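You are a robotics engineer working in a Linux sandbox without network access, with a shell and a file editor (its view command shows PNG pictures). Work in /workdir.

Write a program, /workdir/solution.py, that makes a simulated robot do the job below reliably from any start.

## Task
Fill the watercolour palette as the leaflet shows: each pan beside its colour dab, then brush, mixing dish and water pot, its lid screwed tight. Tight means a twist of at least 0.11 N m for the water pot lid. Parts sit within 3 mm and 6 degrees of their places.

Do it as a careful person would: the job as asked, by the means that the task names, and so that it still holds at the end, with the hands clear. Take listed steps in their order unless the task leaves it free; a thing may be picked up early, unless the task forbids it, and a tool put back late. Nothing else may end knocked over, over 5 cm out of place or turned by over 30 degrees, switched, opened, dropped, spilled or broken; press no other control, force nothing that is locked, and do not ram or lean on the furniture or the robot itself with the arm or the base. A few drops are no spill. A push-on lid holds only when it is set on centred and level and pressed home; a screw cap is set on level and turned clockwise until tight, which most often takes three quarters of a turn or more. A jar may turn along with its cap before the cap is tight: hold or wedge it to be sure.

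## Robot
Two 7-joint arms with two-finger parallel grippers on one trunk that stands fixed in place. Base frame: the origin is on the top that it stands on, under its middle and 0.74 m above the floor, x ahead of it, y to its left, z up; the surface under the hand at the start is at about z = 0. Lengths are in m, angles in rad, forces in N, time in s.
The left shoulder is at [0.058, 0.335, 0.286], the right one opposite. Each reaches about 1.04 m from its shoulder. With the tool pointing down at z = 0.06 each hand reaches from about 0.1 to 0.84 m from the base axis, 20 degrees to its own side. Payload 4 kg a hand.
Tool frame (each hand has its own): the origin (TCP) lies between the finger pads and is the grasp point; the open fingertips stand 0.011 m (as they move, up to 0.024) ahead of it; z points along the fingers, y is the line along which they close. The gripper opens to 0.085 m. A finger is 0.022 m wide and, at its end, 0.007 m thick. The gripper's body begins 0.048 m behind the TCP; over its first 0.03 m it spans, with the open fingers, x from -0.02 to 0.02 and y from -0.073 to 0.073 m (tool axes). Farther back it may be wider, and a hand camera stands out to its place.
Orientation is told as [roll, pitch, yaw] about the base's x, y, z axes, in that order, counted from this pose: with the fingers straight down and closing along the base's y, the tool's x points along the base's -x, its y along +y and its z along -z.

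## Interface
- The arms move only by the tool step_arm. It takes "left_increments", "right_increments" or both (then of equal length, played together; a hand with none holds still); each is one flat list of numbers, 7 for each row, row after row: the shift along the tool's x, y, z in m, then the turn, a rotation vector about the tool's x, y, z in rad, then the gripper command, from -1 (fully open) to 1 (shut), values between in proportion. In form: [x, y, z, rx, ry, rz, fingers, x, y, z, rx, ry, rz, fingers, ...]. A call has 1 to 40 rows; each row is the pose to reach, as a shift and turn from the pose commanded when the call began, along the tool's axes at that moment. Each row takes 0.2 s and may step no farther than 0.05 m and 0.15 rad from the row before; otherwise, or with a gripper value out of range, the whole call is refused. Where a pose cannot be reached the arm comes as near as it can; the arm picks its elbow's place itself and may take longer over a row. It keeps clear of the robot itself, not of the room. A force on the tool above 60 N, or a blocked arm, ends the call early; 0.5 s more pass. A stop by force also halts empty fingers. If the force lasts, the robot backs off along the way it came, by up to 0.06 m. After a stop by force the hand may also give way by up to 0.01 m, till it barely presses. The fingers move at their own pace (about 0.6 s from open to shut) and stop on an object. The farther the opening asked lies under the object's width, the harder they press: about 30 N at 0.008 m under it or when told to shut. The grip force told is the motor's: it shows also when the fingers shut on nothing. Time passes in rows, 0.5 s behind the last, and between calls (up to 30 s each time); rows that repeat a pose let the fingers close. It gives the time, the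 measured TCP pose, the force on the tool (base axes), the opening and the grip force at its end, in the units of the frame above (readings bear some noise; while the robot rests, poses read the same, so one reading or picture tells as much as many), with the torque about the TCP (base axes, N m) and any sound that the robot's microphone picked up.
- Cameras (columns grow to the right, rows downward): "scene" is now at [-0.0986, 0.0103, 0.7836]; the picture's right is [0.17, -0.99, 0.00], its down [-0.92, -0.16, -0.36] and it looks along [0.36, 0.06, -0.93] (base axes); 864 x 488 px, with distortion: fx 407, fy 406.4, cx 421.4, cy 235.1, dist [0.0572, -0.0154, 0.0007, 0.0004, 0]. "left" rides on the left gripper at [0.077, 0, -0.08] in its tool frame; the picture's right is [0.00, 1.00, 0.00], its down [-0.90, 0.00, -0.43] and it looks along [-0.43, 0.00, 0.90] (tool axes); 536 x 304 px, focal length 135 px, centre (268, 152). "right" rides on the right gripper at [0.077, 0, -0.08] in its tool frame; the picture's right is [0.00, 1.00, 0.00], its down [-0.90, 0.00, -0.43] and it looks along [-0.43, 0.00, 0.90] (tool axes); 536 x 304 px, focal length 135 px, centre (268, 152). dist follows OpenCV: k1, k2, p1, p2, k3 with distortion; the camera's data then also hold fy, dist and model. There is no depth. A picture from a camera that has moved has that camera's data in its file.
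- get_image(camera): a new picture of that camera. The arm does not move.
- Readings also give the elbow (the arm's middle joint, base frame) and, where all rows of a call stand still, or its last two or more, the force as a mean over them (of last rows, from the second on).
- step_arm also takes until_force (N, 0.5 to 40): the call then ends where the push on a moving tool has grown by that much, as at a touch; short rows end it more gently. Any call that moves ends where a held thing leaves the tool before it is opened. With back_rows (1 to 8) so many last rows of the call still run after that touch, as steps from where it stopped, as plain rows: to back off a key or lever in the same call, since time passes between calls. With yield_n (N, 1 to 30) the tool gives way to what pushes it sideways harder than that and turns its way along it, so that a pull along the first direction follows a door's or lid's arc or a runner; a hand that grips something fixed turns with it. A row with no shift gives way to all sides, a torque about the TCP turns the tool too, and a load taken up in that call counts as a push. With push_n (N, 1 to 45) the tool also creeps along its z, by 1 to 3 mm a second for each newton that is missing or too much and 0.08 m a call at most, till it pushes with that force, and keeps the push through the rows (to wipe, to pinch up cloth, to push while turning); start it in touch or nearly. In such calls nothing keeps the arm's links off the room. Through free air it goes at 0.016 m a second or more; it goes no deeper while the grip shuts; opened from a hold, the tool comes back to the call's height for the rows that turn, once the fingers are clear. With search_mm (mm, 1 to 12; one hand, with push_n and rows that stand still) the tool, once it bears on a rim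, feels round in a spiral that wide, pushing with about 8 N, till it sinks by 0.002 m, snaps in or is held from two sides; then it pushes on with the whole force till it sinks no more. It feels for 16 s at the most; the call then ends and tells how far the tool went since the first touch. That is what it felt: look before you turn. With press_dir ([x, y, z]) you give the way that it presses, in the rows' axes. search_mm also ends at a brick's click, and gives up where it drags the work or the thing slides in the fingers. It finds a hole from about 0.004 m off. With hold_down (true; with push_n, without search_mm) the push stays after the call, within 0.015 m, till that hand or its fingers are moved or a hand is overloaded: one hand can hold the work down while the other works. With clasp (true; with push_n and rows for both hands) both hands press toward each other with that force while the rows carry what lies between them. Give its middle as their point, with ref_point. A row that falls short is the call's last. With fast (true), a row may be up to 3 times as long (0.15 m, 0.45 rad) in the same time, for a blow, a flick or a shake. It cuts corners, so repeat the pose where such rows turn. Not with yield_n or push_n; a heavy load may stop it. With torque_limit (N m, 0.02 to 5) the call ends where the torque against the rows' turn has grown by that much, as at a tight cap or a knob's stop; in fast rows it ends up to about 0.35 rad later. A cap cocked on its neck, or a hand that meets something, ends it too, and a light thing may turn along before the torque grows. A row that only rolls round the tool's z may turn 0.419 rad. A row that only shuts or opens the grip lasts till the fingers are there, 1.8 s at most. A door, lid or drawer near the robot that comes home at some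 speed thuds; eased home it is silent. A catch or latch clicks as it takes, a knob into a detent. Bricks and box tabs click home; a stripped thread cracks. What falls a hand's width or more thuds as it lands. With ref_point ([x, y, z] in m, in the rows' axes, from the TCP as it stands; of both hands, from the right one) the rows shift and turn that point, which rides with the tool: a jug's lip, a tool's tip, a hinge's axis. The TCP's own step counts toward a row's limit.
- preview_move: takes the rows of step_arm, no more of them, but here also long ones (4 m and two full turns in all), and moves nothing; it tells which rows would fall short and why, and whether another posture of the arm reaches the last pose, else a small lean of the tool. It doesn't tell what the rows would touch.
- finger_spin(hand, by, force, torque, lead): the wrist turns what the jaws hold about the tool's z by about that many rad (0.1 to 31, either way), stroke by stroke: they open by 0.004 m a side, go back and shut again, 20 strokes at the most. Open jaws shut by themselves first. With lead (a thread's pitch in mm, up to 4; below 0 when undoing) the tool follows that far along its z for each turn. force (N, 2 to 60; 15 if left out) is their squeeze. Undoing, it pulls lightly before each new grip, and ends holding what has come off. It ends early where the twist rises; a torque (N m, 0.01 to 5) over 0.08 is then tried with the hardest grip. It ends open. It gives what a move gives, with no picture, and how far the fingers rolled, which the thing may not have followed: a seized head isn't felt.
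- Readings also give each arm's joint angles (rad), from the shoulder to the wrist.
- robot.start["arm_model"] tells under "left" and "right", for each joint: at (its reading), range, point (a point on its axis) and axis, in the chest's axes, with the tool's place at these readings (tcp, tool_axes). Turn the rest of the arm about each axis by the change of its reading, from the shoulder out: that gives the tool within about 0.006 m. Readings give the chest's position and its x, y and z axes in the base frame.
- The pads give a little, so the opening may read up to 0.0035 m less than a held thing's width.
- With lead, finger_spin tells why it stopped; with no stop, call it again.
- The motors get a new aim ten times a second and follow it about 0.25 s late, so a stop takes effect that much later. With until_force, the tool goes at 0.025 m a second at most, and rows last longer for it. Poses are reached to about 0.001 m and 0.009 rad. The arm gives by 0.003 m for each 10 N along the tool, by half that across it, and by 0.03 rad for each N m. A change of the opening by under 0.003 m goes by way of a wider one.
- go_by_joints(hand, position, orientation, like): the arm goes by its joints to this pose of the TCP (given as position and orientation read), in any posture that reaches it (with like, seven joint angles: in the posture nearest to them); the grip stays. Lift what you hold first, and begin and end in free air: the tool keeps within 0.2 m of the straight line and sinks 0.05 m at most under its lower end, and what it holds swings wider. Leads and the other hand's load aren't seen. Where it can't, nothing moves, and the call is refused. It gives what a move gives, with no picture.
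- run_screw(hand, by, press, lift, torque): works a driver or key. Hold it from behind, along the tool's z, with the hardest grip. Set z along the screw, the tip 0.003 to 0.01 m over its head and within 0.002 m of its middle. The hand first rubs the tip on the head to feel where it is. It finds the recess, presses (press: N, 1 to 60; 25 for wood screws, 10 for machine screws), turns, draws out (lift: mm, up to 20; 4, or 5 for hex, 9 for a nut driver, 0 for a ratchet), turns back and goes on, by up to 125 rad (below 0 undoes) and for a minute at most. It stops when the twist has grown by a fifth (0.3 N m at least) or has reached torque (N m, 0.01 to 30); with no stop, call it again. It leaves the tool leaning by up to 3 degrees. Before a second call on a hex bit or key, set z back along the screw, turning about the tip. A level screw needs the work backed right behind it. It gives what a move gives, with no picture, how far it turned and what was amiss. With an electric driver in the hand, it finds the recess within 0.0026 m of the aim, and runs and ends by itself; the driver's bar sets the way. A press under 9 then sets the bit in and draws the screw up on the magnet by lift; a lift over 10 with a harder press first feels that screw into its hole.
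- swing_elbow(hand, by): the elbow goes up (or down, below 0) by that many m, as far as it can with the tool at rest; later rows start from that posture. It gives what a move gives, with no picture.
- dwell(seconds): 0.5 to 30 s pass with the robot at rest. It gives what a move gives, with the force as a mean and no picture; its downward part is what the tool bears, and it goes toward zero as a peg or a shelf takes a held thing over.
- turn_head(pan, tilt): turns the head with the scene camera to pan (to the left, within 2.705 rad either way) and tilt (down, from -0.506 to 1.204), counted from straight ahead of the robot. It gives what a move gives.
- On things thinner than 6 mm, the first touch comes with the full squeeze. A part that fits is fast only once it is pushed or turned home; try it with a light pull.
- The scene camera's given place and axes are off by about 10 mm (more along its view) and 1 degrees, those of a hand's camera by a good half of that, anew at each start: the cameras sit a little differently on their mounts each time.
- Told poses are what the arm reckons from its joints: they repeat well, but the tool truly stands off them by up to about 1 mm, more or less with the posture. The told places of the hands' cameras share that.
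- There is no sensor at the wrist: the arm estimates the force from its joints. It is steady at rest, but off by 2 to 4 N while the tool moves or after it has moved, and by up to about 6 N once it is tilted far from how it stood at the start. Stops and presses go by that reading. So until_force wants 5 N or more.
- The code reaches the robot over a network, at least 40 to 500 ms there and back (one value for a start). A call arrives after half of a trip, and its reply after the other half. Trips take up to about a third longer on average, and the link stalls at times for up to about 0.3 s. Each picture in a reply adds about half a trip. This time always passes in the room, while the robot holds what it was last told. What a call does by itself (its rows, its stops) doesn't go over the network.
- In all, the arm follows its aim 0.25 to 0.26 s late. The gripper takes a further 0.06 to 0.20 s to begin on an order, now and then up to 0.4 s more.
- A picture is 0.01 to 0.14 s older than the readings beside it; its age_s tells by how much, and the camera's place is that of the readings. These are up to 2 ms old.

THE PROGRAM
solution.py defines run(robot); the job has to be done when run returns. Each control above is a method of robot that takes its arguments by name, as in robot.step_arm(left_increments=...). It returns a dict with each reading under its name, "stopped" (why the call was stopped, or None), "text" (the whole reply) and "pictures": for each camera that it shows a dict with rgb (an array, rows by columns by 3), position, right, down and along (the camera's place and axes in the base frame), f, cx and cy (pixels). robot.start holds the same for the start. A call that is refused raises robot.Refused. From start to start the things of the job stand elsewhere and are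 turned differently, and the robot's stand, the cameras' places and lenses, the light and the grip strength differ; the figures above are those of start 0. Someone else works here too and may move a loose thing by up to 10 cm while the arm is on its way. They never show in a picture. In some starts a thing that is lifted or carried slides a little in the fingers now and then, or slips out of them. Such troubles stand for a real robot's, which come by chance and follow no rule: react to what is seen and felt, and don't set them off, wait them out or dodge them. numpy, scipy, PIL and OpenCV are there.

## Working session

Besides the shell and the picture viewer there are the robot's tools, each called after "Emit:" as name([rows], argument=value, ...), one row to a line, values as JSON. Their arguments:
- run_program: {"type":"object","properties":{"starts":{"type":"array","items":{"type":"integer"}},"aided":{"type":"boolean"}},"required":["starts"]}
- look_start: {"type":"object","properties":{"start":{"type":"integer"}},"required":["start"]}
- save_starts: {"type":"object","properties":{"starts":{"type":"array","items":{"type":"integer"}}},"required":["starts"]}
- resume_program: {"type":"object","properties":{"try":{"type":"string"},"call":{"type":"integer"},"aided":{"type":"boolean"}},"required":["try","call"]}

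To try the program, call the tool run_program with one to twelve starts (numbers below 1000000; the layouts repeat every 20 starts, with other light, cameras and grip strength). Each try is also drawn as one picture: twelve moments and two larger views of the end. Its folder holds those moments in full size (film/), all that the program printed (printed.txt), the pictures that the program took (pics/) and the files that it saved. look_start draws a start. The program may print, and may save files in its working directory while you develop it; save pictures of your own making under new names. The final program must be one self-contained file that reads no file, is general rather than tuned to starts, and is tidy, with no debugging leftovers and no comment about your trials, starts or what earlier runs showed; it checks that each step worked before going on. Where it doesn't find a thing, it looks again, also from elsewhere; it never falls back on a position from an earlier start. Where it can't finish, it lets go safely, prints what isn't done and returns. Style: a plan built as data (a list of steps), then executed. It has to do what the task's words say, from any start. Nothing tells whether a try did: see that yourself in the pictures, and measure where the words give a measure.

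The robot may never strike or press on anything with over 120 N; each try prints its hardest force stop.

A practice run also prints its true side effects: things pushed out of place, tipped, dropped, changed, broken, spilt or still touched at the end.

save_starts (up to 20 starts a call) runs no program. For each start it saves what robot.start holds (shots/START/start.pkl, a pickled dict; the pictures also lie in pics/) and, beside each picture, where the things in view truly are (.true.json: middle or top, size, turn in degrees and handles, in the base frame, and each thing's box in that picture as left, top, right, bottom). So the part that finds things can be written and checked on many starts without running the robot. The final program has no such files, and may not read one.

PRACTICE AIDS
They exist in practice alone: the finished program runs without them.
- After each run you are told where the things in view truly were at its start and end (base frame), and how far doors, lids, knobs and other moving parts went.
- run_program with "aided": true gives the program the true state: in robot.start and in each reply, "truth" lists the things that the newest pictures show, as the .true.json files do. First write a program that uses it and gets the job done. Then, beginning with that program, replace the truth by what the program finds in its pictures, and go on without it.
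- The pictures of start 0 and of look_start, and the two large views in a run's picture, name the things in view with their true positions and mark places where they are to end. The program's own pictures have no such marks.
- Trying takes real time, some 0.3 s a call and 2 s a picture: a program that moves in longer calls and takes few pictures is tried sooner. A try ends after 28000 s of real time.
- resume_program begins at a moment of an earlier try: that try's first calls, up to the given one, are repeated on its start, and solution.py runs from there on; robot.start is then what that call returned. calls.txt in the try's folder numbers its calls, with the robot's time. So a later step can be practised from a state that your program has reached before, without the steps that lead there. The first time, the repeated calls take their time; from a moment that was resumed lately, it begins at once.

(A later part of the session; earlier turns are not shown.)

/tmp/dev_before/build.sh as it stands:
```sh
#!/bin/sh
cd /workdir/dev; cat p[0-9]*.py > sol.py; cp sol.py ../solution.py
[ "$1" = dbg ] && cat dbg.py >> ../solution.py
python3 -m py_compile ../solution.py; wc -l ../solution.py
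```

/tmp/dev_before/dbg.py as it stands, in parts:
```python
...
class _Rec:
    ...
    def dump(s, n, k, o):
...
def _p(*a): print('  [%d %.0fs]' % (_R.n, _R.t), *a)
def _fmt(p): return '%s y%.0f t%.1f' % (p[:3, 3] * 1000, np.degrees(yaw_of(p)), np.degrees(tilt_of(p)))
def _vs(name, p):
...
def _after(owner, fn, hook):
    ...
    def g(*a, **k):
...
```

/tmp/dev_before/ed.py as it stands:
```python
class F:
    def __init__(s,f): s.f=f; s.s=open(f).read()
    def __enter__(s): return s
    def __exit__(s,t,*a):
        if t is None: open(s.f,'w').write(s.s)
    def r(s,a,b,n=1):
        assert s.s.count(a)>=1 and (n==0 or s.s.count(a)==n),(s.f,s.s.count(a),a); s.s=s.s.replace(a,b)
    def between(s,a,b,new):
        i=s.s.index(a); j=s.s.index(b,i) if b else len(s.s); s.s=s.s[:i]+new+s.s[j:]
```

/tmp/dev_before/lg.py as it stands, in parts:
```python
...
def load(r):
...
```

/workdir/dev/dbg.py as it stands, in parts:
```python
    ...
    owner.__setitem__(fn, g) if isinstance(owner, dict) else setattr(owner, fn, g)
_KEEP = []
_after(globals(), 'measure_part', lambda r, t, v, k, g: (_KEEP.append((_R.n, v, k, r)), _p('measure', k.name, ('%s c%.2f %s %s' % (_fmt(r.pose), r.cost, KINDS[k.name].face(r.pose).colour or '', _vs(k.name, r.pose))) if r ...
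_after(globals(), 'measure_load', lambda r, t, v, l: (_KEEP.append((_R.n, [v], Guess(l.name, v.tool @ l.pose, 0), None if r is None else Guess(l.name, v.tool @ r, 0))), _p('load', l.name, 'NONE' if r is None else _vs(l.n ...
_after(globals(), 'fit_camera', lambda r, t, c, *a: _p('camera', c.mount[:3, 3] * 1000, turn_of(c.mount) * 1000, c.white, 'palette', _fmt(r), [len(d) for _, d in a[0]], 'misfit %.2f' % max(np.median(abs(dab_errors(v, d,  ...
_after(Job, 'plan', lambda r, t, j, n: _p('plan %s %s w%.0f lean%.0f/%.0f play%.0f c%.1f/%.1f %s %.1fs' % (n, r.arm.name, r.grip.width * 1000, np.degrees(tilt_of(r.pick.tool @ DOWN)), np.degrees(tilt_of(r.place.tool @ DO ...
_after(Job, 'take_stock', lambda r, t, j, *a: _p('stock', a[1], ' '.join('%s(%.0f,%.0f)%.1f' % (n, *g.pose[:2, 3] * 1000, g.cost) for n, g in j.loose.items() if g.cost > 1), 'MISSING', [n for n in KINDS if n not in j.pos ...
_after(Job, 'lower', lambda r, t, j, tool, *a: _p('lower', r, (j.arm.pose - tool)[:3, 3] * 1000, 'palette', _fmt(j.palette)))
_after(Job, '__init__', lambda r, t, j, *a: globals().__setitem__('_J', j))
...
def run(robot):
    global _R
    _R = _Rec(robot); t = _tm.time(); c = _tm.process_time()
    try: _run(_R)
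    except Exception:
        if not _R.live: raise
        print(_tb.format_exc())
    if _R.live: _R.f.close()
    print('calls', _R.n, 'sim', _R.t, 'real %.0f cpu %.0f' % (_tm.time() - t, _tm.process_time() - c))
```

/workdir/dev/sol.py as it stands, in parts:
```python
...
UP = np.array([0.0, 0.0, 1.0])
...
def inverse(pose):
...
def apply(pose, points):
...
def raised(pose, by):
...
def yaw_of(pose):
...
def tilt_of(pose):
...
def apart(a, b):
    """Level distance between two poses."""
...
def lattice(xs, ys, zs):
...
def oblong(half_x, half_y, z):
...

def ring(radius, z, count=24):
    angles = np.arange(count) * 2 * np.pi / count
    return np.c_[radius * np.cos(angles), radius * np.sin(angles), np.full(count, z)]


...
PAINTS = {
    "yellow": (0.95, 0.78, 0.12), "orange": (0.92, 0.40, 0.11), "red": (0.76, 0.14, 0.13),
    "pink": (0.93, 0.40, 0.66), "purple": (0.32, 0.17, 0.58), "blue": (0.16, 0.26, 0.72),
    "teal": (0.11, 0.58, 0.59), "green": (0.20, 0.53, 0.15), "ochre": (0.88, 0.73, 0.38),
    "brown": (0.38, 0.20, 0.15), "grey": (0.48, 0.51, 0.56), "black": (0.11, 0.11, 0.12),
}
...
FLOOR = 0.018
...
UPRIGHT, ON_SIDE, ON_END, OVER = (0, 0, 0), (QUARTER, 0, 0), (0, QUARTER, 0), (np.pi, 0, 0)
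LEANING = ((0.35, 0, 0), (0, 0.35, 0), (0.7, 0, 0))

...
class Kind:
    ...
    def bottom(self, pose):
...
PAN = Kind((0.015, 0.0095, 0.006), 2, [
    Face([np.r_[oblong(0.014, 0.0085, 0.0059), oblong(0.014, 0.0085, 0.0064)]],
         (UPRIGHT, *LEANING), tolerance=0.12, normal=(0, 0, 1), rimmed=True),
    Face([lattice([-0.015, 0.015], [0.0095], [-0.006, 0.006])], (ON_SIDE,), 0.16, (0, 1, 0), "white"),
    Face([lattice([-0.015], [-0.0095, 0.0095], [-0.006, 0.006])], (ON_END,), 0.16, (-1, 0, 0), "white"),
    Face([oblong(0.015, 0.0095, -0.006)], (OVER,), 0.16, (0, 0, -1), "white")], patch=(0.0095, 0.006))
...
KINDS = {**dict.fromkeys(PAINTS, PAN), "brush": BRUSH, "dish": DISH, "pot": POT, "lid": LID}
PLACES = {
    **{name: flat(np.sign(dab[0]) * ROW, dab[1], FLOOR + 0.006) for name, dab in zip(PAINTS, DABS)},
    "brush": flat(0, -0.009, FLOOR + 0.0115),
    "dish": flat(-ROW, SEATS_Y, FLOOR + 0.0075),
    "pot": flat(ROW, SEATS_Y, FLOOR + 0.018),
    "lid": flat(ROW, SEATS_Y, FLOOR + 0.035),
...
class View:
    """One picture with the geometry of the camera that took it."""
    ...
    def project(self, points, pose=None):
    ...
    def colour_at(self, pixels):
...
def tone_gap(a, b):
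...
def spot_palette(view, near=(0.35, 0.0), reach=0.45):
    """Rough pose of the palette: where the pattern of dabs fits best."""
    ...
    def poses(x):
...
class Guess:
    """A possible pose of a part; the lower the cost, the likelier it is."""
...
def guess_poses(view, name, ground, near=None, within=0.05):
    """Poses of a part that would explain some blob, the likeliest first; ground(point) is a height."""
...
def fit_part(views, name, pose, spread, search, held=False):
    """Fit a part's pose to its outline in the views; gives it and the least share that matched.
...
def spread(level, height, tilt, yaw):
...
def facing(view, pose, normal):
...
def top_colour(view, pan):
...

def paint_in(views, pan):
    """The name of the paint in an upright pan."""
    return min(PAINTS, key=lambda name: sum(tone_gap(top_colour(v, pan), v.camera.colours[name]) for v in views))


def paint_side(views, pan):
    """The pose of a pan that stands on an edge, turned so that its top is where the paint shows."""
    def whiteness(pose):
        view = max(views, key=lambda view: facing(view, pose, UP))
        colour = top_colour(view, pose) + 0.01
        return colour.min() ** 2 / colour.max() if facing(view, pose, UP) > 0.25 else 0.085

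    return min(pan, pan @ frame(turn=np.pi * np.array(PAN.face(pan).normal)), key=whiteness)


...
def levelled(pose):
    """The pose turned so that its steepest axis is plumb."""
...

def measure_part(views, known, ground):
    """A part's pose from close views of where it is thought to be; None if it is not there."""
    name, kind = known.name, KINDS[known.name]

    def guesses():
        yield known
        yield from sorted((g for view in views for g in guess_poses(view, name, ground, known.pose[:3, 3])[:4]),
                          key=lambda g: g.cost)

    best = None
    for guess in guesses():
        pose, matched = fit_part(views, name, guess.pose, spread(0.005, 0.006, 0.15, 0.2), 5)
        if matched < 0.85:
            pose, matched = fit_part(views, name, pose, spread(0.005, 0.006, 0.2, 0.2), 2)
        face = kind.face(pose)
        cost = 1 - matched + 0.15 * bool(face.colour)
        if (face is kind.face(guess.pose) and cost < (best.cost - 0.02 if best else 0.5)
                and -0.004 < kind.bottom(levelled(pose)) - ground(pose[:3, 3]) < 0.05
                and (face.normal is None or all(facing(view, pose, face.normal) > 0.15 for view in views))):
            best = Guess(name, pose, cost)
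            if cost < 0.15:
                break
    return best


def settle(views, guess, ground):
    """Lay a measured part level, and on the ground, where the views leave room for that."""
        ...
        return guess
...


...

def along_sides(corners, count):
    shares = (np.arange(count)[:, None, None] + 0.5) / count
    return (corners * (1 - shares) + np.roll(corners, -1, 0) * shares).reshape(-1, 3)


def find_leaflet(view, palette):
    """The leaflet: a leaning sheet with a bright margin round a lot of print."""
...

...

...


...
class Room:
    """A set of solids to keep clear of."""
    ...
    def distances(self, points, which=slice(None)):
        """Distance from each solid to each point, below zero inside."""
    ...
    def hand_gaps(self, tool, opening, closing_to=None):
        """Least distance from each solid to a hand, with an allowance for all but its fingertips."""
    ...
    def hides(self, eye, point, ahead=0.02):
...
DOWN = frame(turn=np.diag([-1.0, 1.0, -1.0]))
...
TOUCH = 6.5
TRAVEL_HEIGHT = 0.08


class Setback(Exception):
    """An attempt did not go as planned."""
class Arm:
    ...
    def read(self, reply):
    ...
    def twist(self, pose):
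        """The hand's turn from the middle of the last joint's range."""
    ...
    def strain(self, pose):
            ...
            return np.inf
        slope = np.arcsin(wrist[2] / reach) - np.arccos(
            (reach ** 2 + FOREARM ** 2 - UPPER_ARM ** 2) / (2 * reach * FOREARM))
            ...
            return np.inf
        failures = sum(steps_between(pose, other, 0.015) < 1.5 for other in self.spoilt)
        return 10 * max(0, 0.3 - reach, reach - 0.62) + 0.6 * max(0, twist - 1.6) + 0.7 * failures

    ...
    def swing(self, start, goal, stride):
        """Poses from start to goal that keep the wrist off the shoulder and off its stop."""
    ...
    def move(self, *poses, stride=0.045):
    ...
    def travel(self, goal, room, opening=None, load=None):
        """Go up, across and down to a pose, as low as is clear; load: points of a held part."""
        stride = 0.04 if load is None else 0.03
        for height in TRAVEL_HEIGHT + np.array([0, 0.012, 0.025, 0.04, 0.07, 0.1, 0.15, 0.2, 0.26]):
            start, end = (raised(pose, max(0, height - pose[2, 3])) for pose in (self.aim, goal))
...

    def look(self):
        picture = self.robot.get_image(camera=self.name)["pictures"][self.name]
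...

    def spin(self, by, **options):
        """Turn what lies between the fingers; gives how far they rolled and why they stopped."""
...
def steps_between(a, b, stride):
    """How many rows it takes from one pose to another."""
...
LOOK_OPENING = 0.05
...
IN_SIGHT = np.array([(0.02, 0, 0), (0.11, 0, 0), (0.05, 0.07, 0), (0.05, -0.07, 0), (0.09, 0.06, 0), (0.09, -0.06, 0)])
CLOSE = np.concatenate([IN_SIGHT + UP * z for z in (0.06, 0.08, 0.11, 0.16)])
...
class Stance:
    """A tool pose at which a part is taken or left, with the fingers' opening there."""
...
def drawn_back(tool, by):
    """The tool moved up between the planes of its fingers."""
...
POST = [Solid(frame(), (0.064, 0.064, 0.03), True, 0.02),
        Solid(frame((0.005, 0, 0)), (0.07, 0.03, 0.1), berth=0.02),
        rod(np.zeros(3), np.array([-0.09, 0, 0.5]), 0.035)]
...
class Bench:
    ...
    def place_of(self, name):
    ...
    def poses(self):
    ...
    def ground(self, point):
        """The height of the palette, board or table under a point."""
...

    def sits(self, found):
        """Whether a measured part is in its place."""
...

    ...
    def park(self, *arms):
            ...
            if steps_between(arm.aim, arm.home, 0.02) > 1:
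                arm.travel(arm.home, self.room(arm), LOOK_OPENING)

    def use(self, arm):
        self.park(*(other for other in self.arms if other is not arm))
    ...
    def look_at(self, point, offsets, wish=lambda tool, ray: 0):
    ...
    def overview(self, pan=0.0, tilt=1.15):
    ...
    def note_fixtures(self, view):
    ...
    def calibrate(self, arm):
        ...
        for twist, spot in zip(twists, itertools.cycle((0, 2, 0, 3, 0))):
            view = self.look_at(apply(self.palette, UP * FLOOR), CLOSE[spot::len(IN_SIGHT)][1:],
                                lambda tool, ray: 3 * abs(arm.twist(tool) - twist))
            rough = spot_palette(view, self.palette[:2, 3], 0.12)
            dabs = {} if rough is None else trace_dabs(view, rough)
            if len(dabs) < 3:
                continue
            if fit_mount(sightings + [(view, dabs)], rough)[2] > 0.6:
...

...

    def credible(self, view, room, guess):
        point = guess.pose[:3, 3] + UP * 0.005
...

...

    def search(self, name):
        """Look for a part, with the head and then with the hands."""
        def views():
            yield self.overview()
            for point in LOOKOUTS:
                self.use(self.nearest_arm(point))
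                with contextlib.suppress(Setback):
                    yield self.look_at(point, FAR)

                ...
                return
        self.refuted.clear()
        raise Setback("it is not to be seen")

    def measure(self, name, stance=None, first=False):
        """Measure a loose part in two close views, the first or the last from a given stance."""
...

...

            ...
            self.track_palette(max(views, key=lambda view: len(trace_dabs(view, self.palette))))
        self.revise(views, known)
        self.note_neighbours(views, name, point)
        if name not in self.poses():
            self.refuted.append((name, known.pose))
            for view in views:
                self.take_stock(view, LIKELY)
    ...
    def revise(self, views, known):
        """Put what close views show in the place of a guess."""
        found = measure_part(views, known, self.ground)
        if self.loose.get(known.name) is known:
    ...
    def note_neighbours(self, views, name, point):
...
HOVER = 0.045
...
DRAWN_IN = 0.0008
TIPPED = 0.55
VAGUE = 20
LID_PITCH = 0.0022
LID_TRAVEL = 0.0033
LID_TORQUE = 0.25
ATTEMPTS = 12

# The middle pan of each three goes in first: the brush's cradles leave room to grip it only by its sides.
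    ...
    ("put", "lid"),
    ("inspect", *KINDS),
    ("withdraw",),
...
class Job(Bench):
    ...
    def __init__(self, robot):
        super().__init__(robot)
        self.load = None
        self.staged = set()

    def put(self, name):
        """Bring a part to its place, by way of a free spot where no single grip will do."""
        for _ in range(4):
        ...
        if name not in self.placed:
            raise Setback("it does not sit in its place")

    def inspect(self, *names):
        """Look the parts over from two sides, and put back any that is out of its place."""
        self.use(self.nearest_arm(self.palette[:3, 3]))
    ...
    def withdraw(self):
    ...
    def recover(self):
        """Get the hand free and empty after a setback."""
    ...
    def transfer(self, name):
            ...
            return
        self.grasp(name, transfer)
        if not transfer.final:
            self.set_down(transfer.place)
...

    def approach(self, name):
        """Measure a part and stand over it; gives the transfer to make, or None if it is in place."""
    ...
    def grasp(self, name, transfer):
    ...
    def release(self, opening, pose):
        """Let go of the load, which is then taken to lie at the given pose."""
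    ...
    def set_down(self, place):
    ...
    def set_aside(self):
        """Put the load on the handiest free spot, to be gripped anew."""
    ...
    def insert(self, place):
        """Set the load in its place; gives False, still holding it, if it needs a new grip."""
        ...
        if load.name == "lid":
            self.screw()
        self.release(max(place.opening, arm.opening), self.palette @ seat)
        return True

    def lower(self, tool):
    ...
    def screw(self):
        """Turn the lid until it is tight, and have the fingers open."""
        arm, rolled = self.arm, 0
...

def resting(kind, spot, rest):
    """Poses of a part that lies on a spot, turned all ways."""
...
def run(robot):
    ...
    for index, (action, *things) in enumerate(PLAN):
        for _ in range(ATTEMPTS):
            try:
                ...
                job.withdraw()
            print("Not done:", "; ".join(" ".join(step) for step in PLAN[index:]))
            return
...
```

View /tmp/a.png

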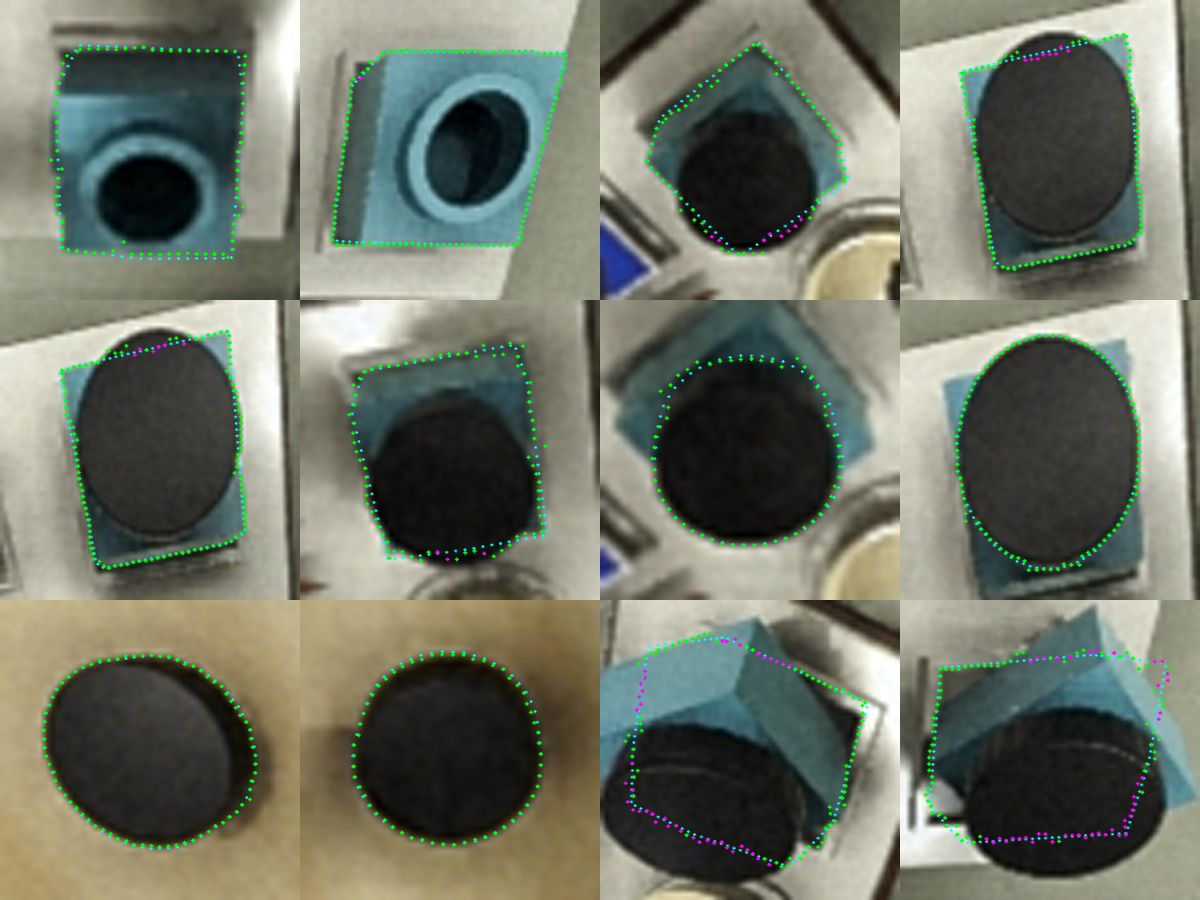

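```bash
cd /workdir/dev && python3 - <<'E'
from ed import F
with F('p1_geometry.py') as f:
    f.r('''def ring(radius''','''def along_sides(corners, count):
    shares = (np.arange(count)[:, None, None] + 0.5) / count
    return (corners * (1 - shares) + np.roll(corners, -1, 0) * shares).reshape(-1, 3)


def ring(radius''')
with F('p5_room.py') as f:
    f.between("def along_sides","def find_leaflet","")
with F('p2_things.py') as f:
    f.r("LEANING = (","TIPPED = 0.55\nLEANING = (")
with F('p4_parts.py') as f:
    f.between("def paint_in","def paint_side",'''def paint_in(views, pan):
    """The name of the paint in a pan, judged against its white rim; None if it is no paint."""
    rims = apply(pan, [along_sides(oblong(0.0145 + d, 0.009 + d, 0.0055), 8) for d in np.linspace(-8e-4, 8e-4, 5)])
    gaps = dict.fromkeys([*PAINTS, None], 0)
    for view in views:
        colour = top_colour(view, pan) / (np.percentile(view.colour_at(view.project(rims)).mean(-1).max(0), 65) + 0.01)
        for name in gaps:
            gaps[name] += tone_gap(colour, view.camera.colours.get(name, np.ones(3))) / len(views)
    name = min(gaps, key=gaps.get)
    return name if gaps[name] < 0.15 else None


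''')
    f.between("def measure_part","def settle",'''def casts_shade(views, pan):
    """Whether the upright sides of a tipped pan look darker than its top, as those of a solid thing do."""
    def light(view, normal):
        points = PAN.half * (normal + lattice(*[[-0.6, 0, 0.6]] * 3) * (normal == 0))
        return view.colour_at(view.project(apply(pan, points))).min(-1)

    top, normals = np.array(PAN.face(pan).normal), np.r_[np.eye(3), -np.eye(3)]
    darker = [light(view, normal) < 0.8 * np.median(light(view, top)) for view in views for normal in normals
              if normal @ top == 0 and facing(view, pan, normal) > 0.2]
    return bool(darker) and np.mean(darker) > 0.8


def measure_part(views, known, ground, possible):
    """A part's pose from close views of where it is thought to be; None if it is not there."""
    name, kind = known.name, KINDS[known.name]

    def guesses():
        yield known
        yield from sorted((g for view in views for g in guess_poses(view, name, ground, known.pose[:3, 3])[:4]),
                          key=lambda g: g.cost)

    best = None
    for guess in guesses():
        pose, matched = fit_part(views, name, guess.pose, spread(0.005, 0.006, 0.15, 0.2), 5)
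        if matched < 0.85:
            pose, matched = fit_part(views, name, pose, spread(0.005, 0.006, 0.2, 0.2), 2)
        face = kind.face(pose)
        cost = 1 - matched + 0.15 * bool(face.colour)
        if (face is kind.face(guess.pose) and matched > (0.75 if tilt_of(pose) > TIPPED else 0.5)
                and (best is None or cost < best.cost - 0.02) and possible(kind, pose)
                and (face.normal is None or all(facing(view, pose, face.normal) > 0.15 for view in views))
                and (not face.rimmed or paint_in(views, pose))
                and (not face.colour or ground(pose[:3, 3]) < FLOOR or casts_shade(views, pose))):
            best = Guess(name, pose, cost)
            if cost < 0.15:
                break
    return best


''')
with F('p6_arm.py') as f:
    f.r("TRAVEL_HEIGHT = 0.08\n","TRAVEL_HEIGHT = 0.08\nHOME_POSTURE = [-1.07, 0.1, 0.0, 1.89, 0.0, 1.16, 1.6]\n")
    f.r('''        slope = np.arcsin(wrist[2]''','''        if np.hypot(*(wrist + (0, 2 * self.shoulder[1], 0))[:2]) < 0.19:
            return np.inf
        slope = np.arcsin(wrist[2]''')
    f.r("steps_between(pose, other, 0.015) < 1.5","steps_between(pose, other, 0.035) < 1.5")
    f.r("+ 0.7 * failures","+ failures")
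    f.between("        for height in TRAVEL_HEIGHT","    def look(",'''        routes = []
        for height in TRAVEL_HEIGHT + np.array([0, 0.012, 0.025, 0.04, 0.07, 0.1, 0.15, 0.2, 0.26]):
            start, end = (raised(pose, max(0, height - pose[2, 3])) for pose in (self.aim, goal))
            route = [start, *self.swing(start, end, stride)]
            gap = min(min(room.hand_gaps(pose, max(self.gap, opening or 0)).min(),
                          1 if load is None else room.gaps(apply(pose, load)).min()) for pose in route)
            routes.append((gap - 0.05 * height, route))
            if gap >= 0.012:
                break
        _, route = max(routes, key=lambda route: route[0])
        try:
            if opening is not None:
                if route[0][2, 3] > self.aim[2, 3] + 0.015:
                    self.move(route[0], stride=stride)
                self.opening = opening
            self.move(*route, goal, goal)
        except Setback:
            self.spoilt.append(goal)
            raise

    def untangle(self):
        """Take the posture at home that leaves all joints room to turn."""
        if self.joints[1] < 0 or abs(self.joints - HOME_POSTURE).max() > 1.2:
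            with contextlib.suppress(self.robot.Refused):
                self.read(self.robot.go_by_joints(hand=self.name, position=self.home[:3, 3].tolist(),
                                                  orientation=[0, 0, float(yaw_of(self.home @ DOWN))],
                                                  like=HOME_POSTURE))
                self.aim = self.pose

''')
with F('p8_bench.py') as f:
    f.r('''                arm.travel(arm.home, self.room(arm), LOOK_OPENING)
''','''                arm.travel(arm.home, self.room(arm), LOOK_OPENING)
                arm.untangle()
''')
    f.r('''    def sits(self''','''    def possible(self, kind, pose):
        """Whether a part could lie at this pose."""
        floor = FLOOR if self.ground(pose[:3, 3]) == FLOOR else 0
        return (-0.004 < kind.bottom(levelled(pose)) - floor < 0.04
                and Room(POST + self.fixtures).distances(pose[None, :3, 3]).min() > -0.003)

    def sits(self''')
    f.between("    def credible","    def search",'''    def doubt(self, guess):
        """What speaks against a guess beyond its looks."""
        kind = KINDS[guess.name]
        colour = kind.face(guess.pose).colour or guess.name
        misses = sum((KINDS[miss.name].face(miss.pose).colour or miss.name) == colour
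                     and apart(miss.pose, guess.pose) < 0.015 for miss in self.refuted)
        like_a_cell = colour in ("white", "grey") and self.ground(guess.pose[:3, 3]) == FLOOR
        return 2.5 * misses + 1.2 * (colour == "white") + 3 * like_a_cell

    def take_stock(self, view, limit):
        """Note the likely places of the parts that are unaccounted for."""
        room, guesses = self.room(None if view.camera is self.head else self.arm), []
        for name in [name for name in KINDS if name not in self.poses()]:
            some = [guess for guess in guess_poses(view, name, self.ground) if guess.cost + self.doubt(guess) < limit
                    and not room.hides(view.pose[:3, 3], guess.pose[:3, 3] + UP * 0.005, 0.03)]
            for guess in some[:4]:
                pose, matched = fit_part([view], name, guess.pose, spread(0.003, 0.001, 0.03, 0.2), 2)
                odd = view.camera is not self.head and KINDS[name].face(pose).rimmed and paint_in([view], pose) != name
                guesses.append(Guess(name, pose, guess.cost + self.doubt(guess) + 5 * (1 - matched) + 2 * odd))
        for guess in sorted(guesses, key=lambda g: g.cost):
            taken = any(apart(guess.pose, pose) < 0.017 for pose in self.poses().values())
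            if guess.name not in self.loose and guess.cost + 4 * taken < limit:
                self.loose[guess.name] = guess

''')
    f.r('''        def views():
            yield self.overview()
''','''        def views():
            view = self.overview()
            self.note_fixtures(view)
            yield view
''')
    f.r('''        self.revise(views, known)
        self.note_neighbours(views, name, point)
        if name not in self.poses():
            self.refuted.append((name, known.pose))
''','''        self.revise(views, known)
        self.note_neighbours(views, name, point)
        if name not in self.poses():
            self.refuted.append(known)
''')
    f.r("measure_part(views, known, self.ground)","measure_part(views, known, self.ground, self.possible)")
    f.between("            view = self.look_at(apply(self.palette, UP * FLOOR)","            rough = spot_palette(view, self.palette[:2, 3], 0.12)",'''            try:
                view = self.look_at(apply(self.palette, UP * FLOOR), CLOSE[spot::len(IN_SIGHT)][1:],
                                    lambda tool, ray: 3 * abs(arm.twist(tool) - twist))
            except Setback:
                continue
''')
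with F('p9_job.py') as f:
    f.r("TIPPED = 0.55\n","")
    f.r("LID_TORQUE = 0.25\n","LID_TORQUE = 0.25\nLEAST_THREAD = 3.5\n")
    f.r('("inspect", *KINDS),','("inspect", *PAINTS, "brush", "dish", "lid"),')
    f.r("        self.staged = set()\n","        self.staged = set()\n        self.threaded = 0\n")
    f.r('''            raise Setback("it does not sit in its place")
''','''            raise Setback("it does not sit in its place")
        for arm in self.arms:
            arm.spoilt.clear()
''')
    f.r('''            self.load = None

    def plan(''','''            self.load = None
        if arm.joints[1] < 0:
            self.park(arm)

    def plan(''')
    f.between("        self.grasp(name, transfer)\n","    def approach",'''        if name == "lid" and self.tight:
            return self.reseat_pot()
        self.grasp(name, transfer)
        if name == "lid" and self.threaded:
            self.screw()
        else:
            self.arm.move(drawn_back(self.arm.aim, 0.025), stride=0.02)
            if not transfer.final:
                return self.set_down(transfer.place)
            if not self.insert(transfer.place):
                return self.set_aside()
        self.measure(name, Stance(self.arm.aim, LOOK_OPENING, 0), first=True)

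    def reseat_pot(self):
        """Set the pot in again where its tight lid shows it to be out of its place."""
        self.placed.remove("pot")
        self.loose["pot"] = Guess("pot", self.loose.pop("lid").pose @ inverse(PLACES["lid"]) @ PLACES["pot"], VAGUE)
        self.put("pot")
        self.placed.add("lid")

''')
    f.r('''        self.refuted.clear()
        arm.move(drawn_back(arm.aim, 0.025), stride=0.02)
''','''        self.refuted.clear()
''')
    f.r('''            self.screw()
        self.release(max(place.opening, arm.opening), self.palette @ seat)
''','''            self.screw()
        else:
            self.release(place.opening, self.palette @ seat)
''')
    f.between('''        """Turn the lid until it is tight''',"def resting",'''        """Turn the lid on the pot until it is tight, backing it off if it binds early, and let go."""
        arm, self.load = self.arm, None
        self.loose["lid"] = Guess("lid", self.place_of("lid"), 0)
        for _ in range(3):
            rolled, why = arm.spin(12, force=15, torque=LID_TORQUE, lead=1000 * LID_PITCH)
            self.threaded += rolled
            self.tight = "torque asked" in why and self.threaded > LEAST_THREAD
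            if self.tight:
                break
            if self.threaded < LEAST_THREAD:
                arm.spin(-self.threaded - 1, force=30)
                self.threaded = 0
        arm.move(drawn_back(arm.aim, HOVER), stride=0.02)


''')
    f.between("        for _ in range(ATTEMPTS):","            print(\"Not done",'''        for attempt in range(ATTEMPTS):
            try:
                if attempt:
                    job.recover()
                getattr(job, action)(*things)
                break
            except troubles as trouble:
                print(f"{action} {' '.join(things)}: {trouble}")
        else:
            with contextlib.suppress(*troubles):
                job.recover()
                job.withdraw()
''')
with F('dbg.py') as f:
    f.between("_KEEP = []","_after(globals(), 'fit_camera'",'''_vi = View.__init__
def _vinit(s, *a, **k): _vi(s, *a, **k); s.call = _R.n
View.__init__ = _vinit
def _keep(what, views, name, pose, r):
    _R.dump('#' + what, dict(calls=[v.call for v in views], name=name, pose=pose, result=r, palette=_J.palette, boards=_J.boards, cam=dict(vars(views[0].camera))), None)
_after(globals(), 'measure_part', lambda r, t, v, k, *g: (_keep('measure', v, k.name, k.pose, r and (r.pose, r.cost)), _p('measure', k.name, ('%s c%.2f %s %s' % (_fmt(r.pose), r.cost, KINDS[k.name].face(r.pose).colour or '', _vs(k.name, r.pose))) if r else 'NONE at ' + _fmt(k.pose) + _vs(k.name, k.pose))))
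_after(globals(), 'measure_load', lambda r, t, v, l: (_keep('load', [v], l.name, l.pose, r), _p('load', l.name, 'NONE' if r is None else _vs(l.name, v.tool @ r))))
''')
    f.between("_after(Job, 'take_stock'","_after(Job, 'lower'",'''_SEEN = []
def _stock(r, t, j, v, lim):
    new = [(n, g) for n, g in j.loose.items() if g not in _SEEN and g.cost > .6]; _SEEN.extend(g for n, g in new); _keep('stock', [v], None, None, None)
    _p('stock', lim, ' '.join('%s(%.0f,%.0f)%.1f' % (n, *g.pose[:2, 3] * 1000, g.cost) for n, g in new), 'MISSING', *[n for n in KINDS if n not in j.poses()])
_after(Job, 'take_stock', _stock)
''')
    f.r("    print('calls',","    print('.\\n' * 60 + 'calls',")
E
./build.sh dbg; python3 -m pyflakes sol.py 2>&1 | head
```

```text
1858 ../solution.py
python3.13: No module named pyflakes
```

```bash
cd /workdir/dev && python3 - <<'E'
from ed import F
with F('dbg.py') as f:
    f.r("'.\\n' * 60","(' ' * 128 + '\\n') * 24")
with F('p9_job.py') as f:
    f.r('''        if name == "lid" and self.threaded:
            self.screw()
        else:
''','''        if name == "lid" and self.threaded and apart(self.arm.pose, self.place_of(name)) < 0.006:
            self.screw()
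        else:
''')
    f.r('''        if load.name == "lid":
            self.screw()
''','''        if load.name == "lid":
            self.threaded = 0
            self.screw()
''')
E
./build.sh dbg
```

```text
1859 ../solution.py
```

Emit:
run_program(starts=[22,23,24,25,26,27,28,29,30,32,33,34], aided=true)

```text
start 22: the program ran to its end; ended at 765 s after 447 calls; force stops 0; side effects: none; picture: runs/011_start22/film.png
truly, at the start (base frame, m): paint pan middle [0.425, 0.321, 0.012], turned -65.0 degrees; paint pan middle [0.197, 0.326, 0.006], turned 2.0 degrees; paint pan middle [0.271, -0.178, 0.012], turned -138.0 degrees; paint pan middle [0.346, 0.339, 0.012], turned 70.0 degrees; paint pan middle [0.28, 0.388, 0.012], turned 55.0 degrees; paint pan middle [0.13, -0.278, 0.006], turned -116.0 degrees; paint pan middle [0.381, 0.292, 0.012], turned 165.0 degrees; paint pan middle [0.457, 0.272, 0.011], turned 53.0 degrees; paint pan middle [0.253, 0.318, 0.012], turned -79.0 degrees; paint pan middle [0.136, -0.131, 0.006], turned -118.0 degrees; paint pan middle [0.329, 0.393, 0.012], turned -94.0 degrees; paint pan middle [0.586, 0.396, 0.006], turned 13.0 degrees; pocket brush middle [0.42, -0.236, 0.018], turned -91.0 degrees; square water pot middle [0.379, -0.167, 0.024], turned 16.0 degrees; mixing dish middle [0.355, -0.32, 0.014], turned 25.0 degrees; water pot lid middle [0.292, -0.234, 0.012], turned 128.0 degrees
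truly, at the end (base frame, m): paint pan middle [0.341, 0.145, 0.024], turned -90.0 degrees; paint pan middle [0.341, 0.122, 0.024], turned -90.0 degrees; paint pan middle [0.341, 0.098, 0.024], turned -90.0 degrees; paint pan middle [0.341, 0.075, 0.024], turned -90.0 degrees; paint pan middle [0.341, 0.052, 0.024], turned 90.0 degrees; paint pan middle [0.341, 0.029, 0.024], turned 90.0 degrees; paint pan middle [0.279, 0.145, 0.024], turned 90.0 degrees; paint pan middle [0.279, 0.122, 0.024], turned -90.0 degrees; paint pan middle [0.279, 0.099, 0.024], turned -90.0 degrees; paint pan middle [0.279, 0.075, 0.024], turned -90.0 degrees; paint pan middle [0.279, 0.051, 0.024], turned -90.0 degrees; paint pan middle [0.279, 0.028, 0.024], turned -90.0 degrees; pocket brush middle [0.31, 0.075, 0.03], turned -90.0 degrees; square water pot middle [0.342, -0.027, 0.036], turned 0.0 degrees; mixing dish middle [0.279, -0.027, 0.026], turned 67.0 degrees; water pot lid middle [0.342, -0.027, 0.053], turned -28.0 degrees
           
                                                                                                                                
                                                                                                                                
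                                                                                                                                
                                                                                                                                
                                                                                                                                
                                                                                                                                
                                                                                                                                
                                                                                                                                
                                                                                                                                
                                                                                                                                
                                                                                                                                
                                                                                                                                
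                                                                                                                                
                                                                                                                                
                                                                                                                                
                                                                                                                                
                                                                                                                                
                                                                                                                                
                                                                                                                                
calls 447 sim 764.7 real 1521 cpu 87

start 23: the program ran to its end; ended at 975 s after 530 calls; force stops 0; side effects: none; picture: runs/011_start23/film.png
truly, at the start (base frame, m): paint pan middle [0.532, 0.283, 0.006], turned 27.0 degrees; paint pan middle [0.286, 0.196, 0.012], turned -38.0 degrees; paint pan middle [0.142, -0.155, 0.006], turned 80.0 degrees; paint pan middle [0.331, 0.297, 0.012], turned -179.0 degrees; paint pan middle [0.229, 0.319, 0.012], turned 161.0 degrees; paint pan middle [0.26, -0.356, 0.012], turned 32.0 degrees; paint pan middle [0.371, 0.239, 0.012], turned 2.0 degrees; paint pan middle [0.449, 0.184, 0.012], turned 58.0 degrees; paint pan middle [0.28, 0.252, 0.012], turned -18.0 degrees; paint pan middle [0.256, -0.281, 0.012], turned -118.0 degrees; paint pan middle [0.367, 0.382, 0.012], turned -136.0 degrees; paint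 pan middle [0.605, 0.285, 0.006], turned 138.0 degrees; pocket brush middle [0.418, -0.287, 0.018], turned -95.0 degrees; square water pot middle [0.345, -0.196, 0.024], turned -95.0 degrees; mixing dish middle [0.312, -0.337, 0.014], turned 175.0 degrees; water pot lid middle [0.357, -0.253, 0.012], turned 177.0 degrees
truly, at the end (base frame, m): paint pan middle [0.342, 0.095, 0.024], turned 90.0 degrees; paint pan middle [0.342, 0.072, 0.024], turned -90.0 degrees; paint pan middle [0.342, 0.048, 0.024], turned 90.0 degrees; paint pan middle [0.342, 0.024, 0.024], turned -90.0 degrees; paint pan middle [0.341, 0.002, 0.024], turned 90.0 degrees; paint pan middle [0.342, -0.021, 0.024], turned 90.0 degrees; paint pan middle [0.279, 0.094, 0.024], turned 90.0 degrees; paint pan middle [0.28, 0.072, 0.024], turned -90.0 degrees; paint pan middle [0.279, 0.049, 0.024], turned -90.0 degrees; paint pan middle [0.279, 0.025, 0.024], turned -90.0 degrees; paint pan middle [0.279, 0.001, 0.024], turned -90.0 degrees; paint pan middle [0.279, -0.022, 0.024], turned 90.0 degrees; pocket brush middle [0.31, 0.029, 0.03], turned -90.0 degrees; square water pot middle [0.342, -0.077, 0.036], turned -91.0 degrees; mixing dish middle [0.279, -0.077, 0.026], turned -141.0 degrees; water pot lid middle [0.342, -0.077, 0.053], turned 28.0 degrees
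           
                                                                                                                                
                                                                                                                                
                                                                                                                                
                                                                                                                                
                                                                                                                                
                                                                                                                                
                                                                                                                                
                                                                                                                                
                                                                                                                                
                                                                                                                                
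                                                                                                                                
                                                                                                                                
                                                                                                                                
                                                                                                                                
                                                                                                                                
                                                                                                                                
                                                                                                                                
                                                                                                                                
                                                                                                                                
calls 530 sim 975.1 real 1893 cpu 88

start 24: the program ran to its end; ended at 822 s after 434 calls; force stops 0; side effects: none; picture: runs/011_start24/film.png
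truly, at the start (base frame, m): paint pan middle [0.426, 0.277, 0.006], turned 114.0 degrees; paint pan middle [0.099, 0.22, 0.006], turned -2.0 degrees; paint pan middle [0.216, -0.205, 0.012], turned 24.0 degrees; paint pan middle [0.339, 0.325, 0.012], turned -35.0 degrees; paint pan middle [0.173, 0.421, 0.012], turned -63.0 degrees; paint pan middle [0.15, -0.286, 0.01], turned 140.0 degrees; paint pan middle [0.303, 0.231, 0.012], turned -164.0 degrees; paint pan middle [0.358, 0.253, 0.012], turned -99.0 degrees; paint pan middle [0.228, 0.346, 0.012], turned 134.0 degrees; paint pan middle [0.078, -0.163, 0.006], turned -123.0 degrees; paint pan middle [0.282, 0.376, 0.012], turned -96.0 degrees; paint pan middle [0.416, 0.366, 0.009], turned 65.0 degrees; pocket brush middle [0.365, -0.247, 0.018], turned -88.0 degrees; square water pot middle [0.313, -0.141, 0.024], turned 171.0 degrees; mixing dish middle [0.304, -0.311, 0.014], turned -4.0 degrees; water pot lid middle [0.285, -0.237, 0.012], turned -88.0 degrees
truly, at the end (base frame, m): paint pan middle [0.291, 0.145, 0.024], turned 91.0 degrees; paint pan middle [0.291, 0.121, 0.024], turned -90.0 degrees; paint pan middle [0.291, 0.098, 0.024], turned 90.0 degrees; paint pan middle [0.291, 0.075, 0.024], turned -90.0 degrees; paint pan middle [0.291, 0.052, 0.024], turned -90.0 degrees; paint pan middle [0.291, 0.028, 0.024], turned 90.0 degrees; paint pan middle [0.229, 0.145, 0.024], turned 90.0 degrees; paint pan middle [0.229, 0.121, 0.024], turned -90.0 degrees; paint pan middle [0.229, 0.098, 0.024], turned 90.0 degrees; paint pan middle [0.229, 0.075, 0.024], turned -90.0 degrees; paint pan middle [0.229, 0.051, 0.024], turned -90.0 degrees; paint pan middle [0.229, 0.028, 0.024], turned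 -90.0 degrees; pocket brush middle [0.411, 0.12, 0.004], turned -60.0 degrees; square water pot middle [0.313, -0.141, 0.024], turned 171.0 degrees; mixing dish middle [0.305, -0.311, 0.014], turned -4.0 degrees; water pot lid middle [0.286, -0.237, 0.012], turned -88.0 degrees
          
                                                                                                                                
                                                                                                                                
                                                                                                                                
                                                                                                                                
                                                                                                                                
                                                                                                                                
                                                                                                                                
                                                                                                                                
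                                                                                                                                
                                                                                                                                
                                                                                                                                
                                                                                                                                
                                                                                                                                
                                                                                                                                
                                                                                                                                
                                                                                                                                
                                                                                                                                
                                                                                                                                
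                                                                                                                                
calls 434 sim 822.1 real 1796 cpu 173

start 25: the program ran to its end; ended at 911 s after 511 calls; force stops 0; side effects: none; picture: runs/011_start25/film.png
truly, at the start (base frame, m): paint pan middle [0.388, 0.433, 0.012], turned 46.0 degrees; paint pan middle [0.21, 0.25, 0.006], turned -168.0 degrees; paint pan middle [0.141, -0.081, 0.006], turned 134.0 degrees; paint pan middle [0.305, 0.399, 0.012], turned -59.0 degrees; paint pan middle [0.079, -0.108, 0.006], turned 159.0 degrees; paint pan middle [0.274, 0.324, 0.012], turned 78.0 degrees; paint pan middle [0.444, 0.361, 0.012], turned -134.0 degrees; paint pan middle [0.254, 0.377, 0.012], turned -134.0 degrees; paint pan middle [0.193, -0.123, 0.009], turned 139.0 degrees; paint pan middle [0.323, 0.518, 0.012], turned -60.0 degrees; paint pan middle [0.433, 0.476, 0.012], turned -73.0 degrees; pocket brush middle [0.413, -0.135, 0.018], turned -90.0 degrees; square water pot middle [0.282, -0.059, 0.024], turned 33.0 degrees; mixing dish middle [0.29, -0.293, 0.008], turned -113.0 degrees; water pot lid middle [0.301, -0.147, 0.012], turned -46.0 degrees; paint parts board middle [0.33, 0.425, 0.005], turned -90.0 degrees
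truly, at the end (base frame, m): paint pan middle [0.342, 0.244, 0.024], turned 90.0 degrees; paint pan middle [0.341, 0.221, 0.024], turned 90.0 degrees; paint pan middle [0.342, 0.198, 0.024], turned -90.0 degrees; paint pan middle [0.341, 0.175, 0.024], turned -90.0 degrees; paint pan middle [0.341, 0.151, 0.024], turned -90.0 degrees; paint pan middle [0.341, 0.129, 0.024], turned 91.0 degrees; paint pan middle [0.28, 0.245, 0.024], turned 90.0 degrees; paint pan middle [0.279, 0.221, 0.024], turned -90.0 degrees; paint pan middle [0.279, 0.198, 0.024], turned 90.0 degrees; paint pan middle [0.279, 0.174, 0.024], turned 90.0 degrees; paint pan middle [0.279, 0.152, 0.024], turned -90.0 degrees; paint pan middle [0.279, 0.129, 0.024], turned -90.0 degrees; pocket brush middle [0.31, 0.175, 0.03], turned -90.0 degrees; square water pot middle [0.342, 0.073, 0.036], turned 2.0 degrees; mixing dish middle [0.279, 0.073, 0.026], turned -88.0 degrees; water pot lid middle [0.342, 0.073, 0.053], turned 151.0 degrees
          
                                                                                                                                
                                                                                                                                
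                                                                                                                                
                                                                                                                                
                                                                                                                                
                                                                                                                                
                                                                                                                                
                                                                                                                                
                                                                                                                                
                                                                                                                                
                                                                                                                                
                                                                                                                                
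                                                                                                                                
                                                                                                                                
                                                                                                                                
                                                                                                                                
                                                                                                                                
                                                                                                                                
                                                                                                                                
calls 511 sim 910.5 real 1838 cpu 103

start 26: the program ran to its end; ended at 1199 s after 574 calls; force stops 0; side effects: none; picture: runs/011_start26/film.png
truly, at the start (base frame, m): paint pan middle [0.446, 0.397, 0.012], turned -162.0 degrees; paint pan middle [0.164, 0.288, 0.006], turned -29.0 degrees; paint pan middle [0.177, -0.022, 0.006], turned -174.0 degrees; paint pan middle [0.34, 0.429, 0.012], turned 30.0 degrees; paint pan middle [0.271, -0.287, 0.006], turned -76.0 degrees; paint pan middle [0.32, 0.31, 0.012], turned 92.0 degrees; paint pan middle [0.389, 0.313, 0.012], turned -174.0 degrees; paint pan middle [0.153, 0.419, 0.006], turned 80.0 degrees; paint pan middle [0.18, -0.118, 0.006], turned -94.0 degrees; paint pan middle [0.283, 0.475, 0.012], turned 117.0 degrees; paint pan middle [0.387, 0.47, 0.012], turned -174.0 degrees;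 pocket brush middle [0.416, -0.125, 0.018], turned -89.0 degrees; square water pot middle [0.355, -0.027, 0.024], turned -113.0 degrees; mixing dish middle [0.408, -0.3, 0.008], turned 64.0 degrees; water pot lid middle [0.307, -0.142, 0.012], turned -162.0 degrees; paint parts board middle [0.333, -0.116, 0.01], turned -89.0 degrees
truly, at the end (base frame, m): paint pan middle [0.341, 0.245, 0.024], turned 90.0 degrees; paint pan middle [0.341, 0.222, 0.024], turned -90.0 degrees; paint pan middle [0.341, 0.198, 0.024], turned 90.0 degrees; paint pan middle [0.341, 0.175, 0.024], turned -90.0 degrees; paint pan middle [0.341, 0.152, 0.024], turned -90.0 degrees; paint pan middle [0.341, 0.129, 0.024], turned -90.0 degrees; paint pan middle [0.279, 0.245, 0.024], turned 90.0 degrees; paint pan middle [0.278, 0.221, 0.024], turned -90.0 degrees; paint pan middle [0.279, 0.198, 0.024], turned -90.0 degrees; paint pan middle [0.278, 0.175, 0.024], turned -90.0 degrees; paint pan middle [0.279, 0.152, 0.024], turned 90.0 degrees; paint pan middle [0.279, 0.129, 0.024], turned 90.0 degrees; pocket brush middle [0.367, 0.347, 0.011], turned -61.0 degrees; square water pot middle [0.355, -0.027, 0.024], turned -113.0 degrees; mixing dish middle [0.408, -0.3, 0.008], turned 64.0 degrees; water pot lid middle [0.307, -0.142, 0.012], turned -162.0 degrees
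         
                                                                                                                                
                                                                                                                                
                                                                                                                                
                                                                                                                                
                                                                                                                                
                                                                                                                                
                                                                                                                                
                                                                                                                                
                                                                                                                                
                                                                                                                                
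                                                                                                                                
                                                                                                                                
                                                                                                                                
                                                                                                                                
                                                                                                                                
                                                                                                                                
                                                                                                                                
                                                                                                                                
                                                                                                                                
calls 574 sim 1198.8 real 2190 cpu 172

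start 27: the program ran to its end; ended at 829 s after 404 calls; force stops 0; side effects: none; picture: runs/011_start27/film.png
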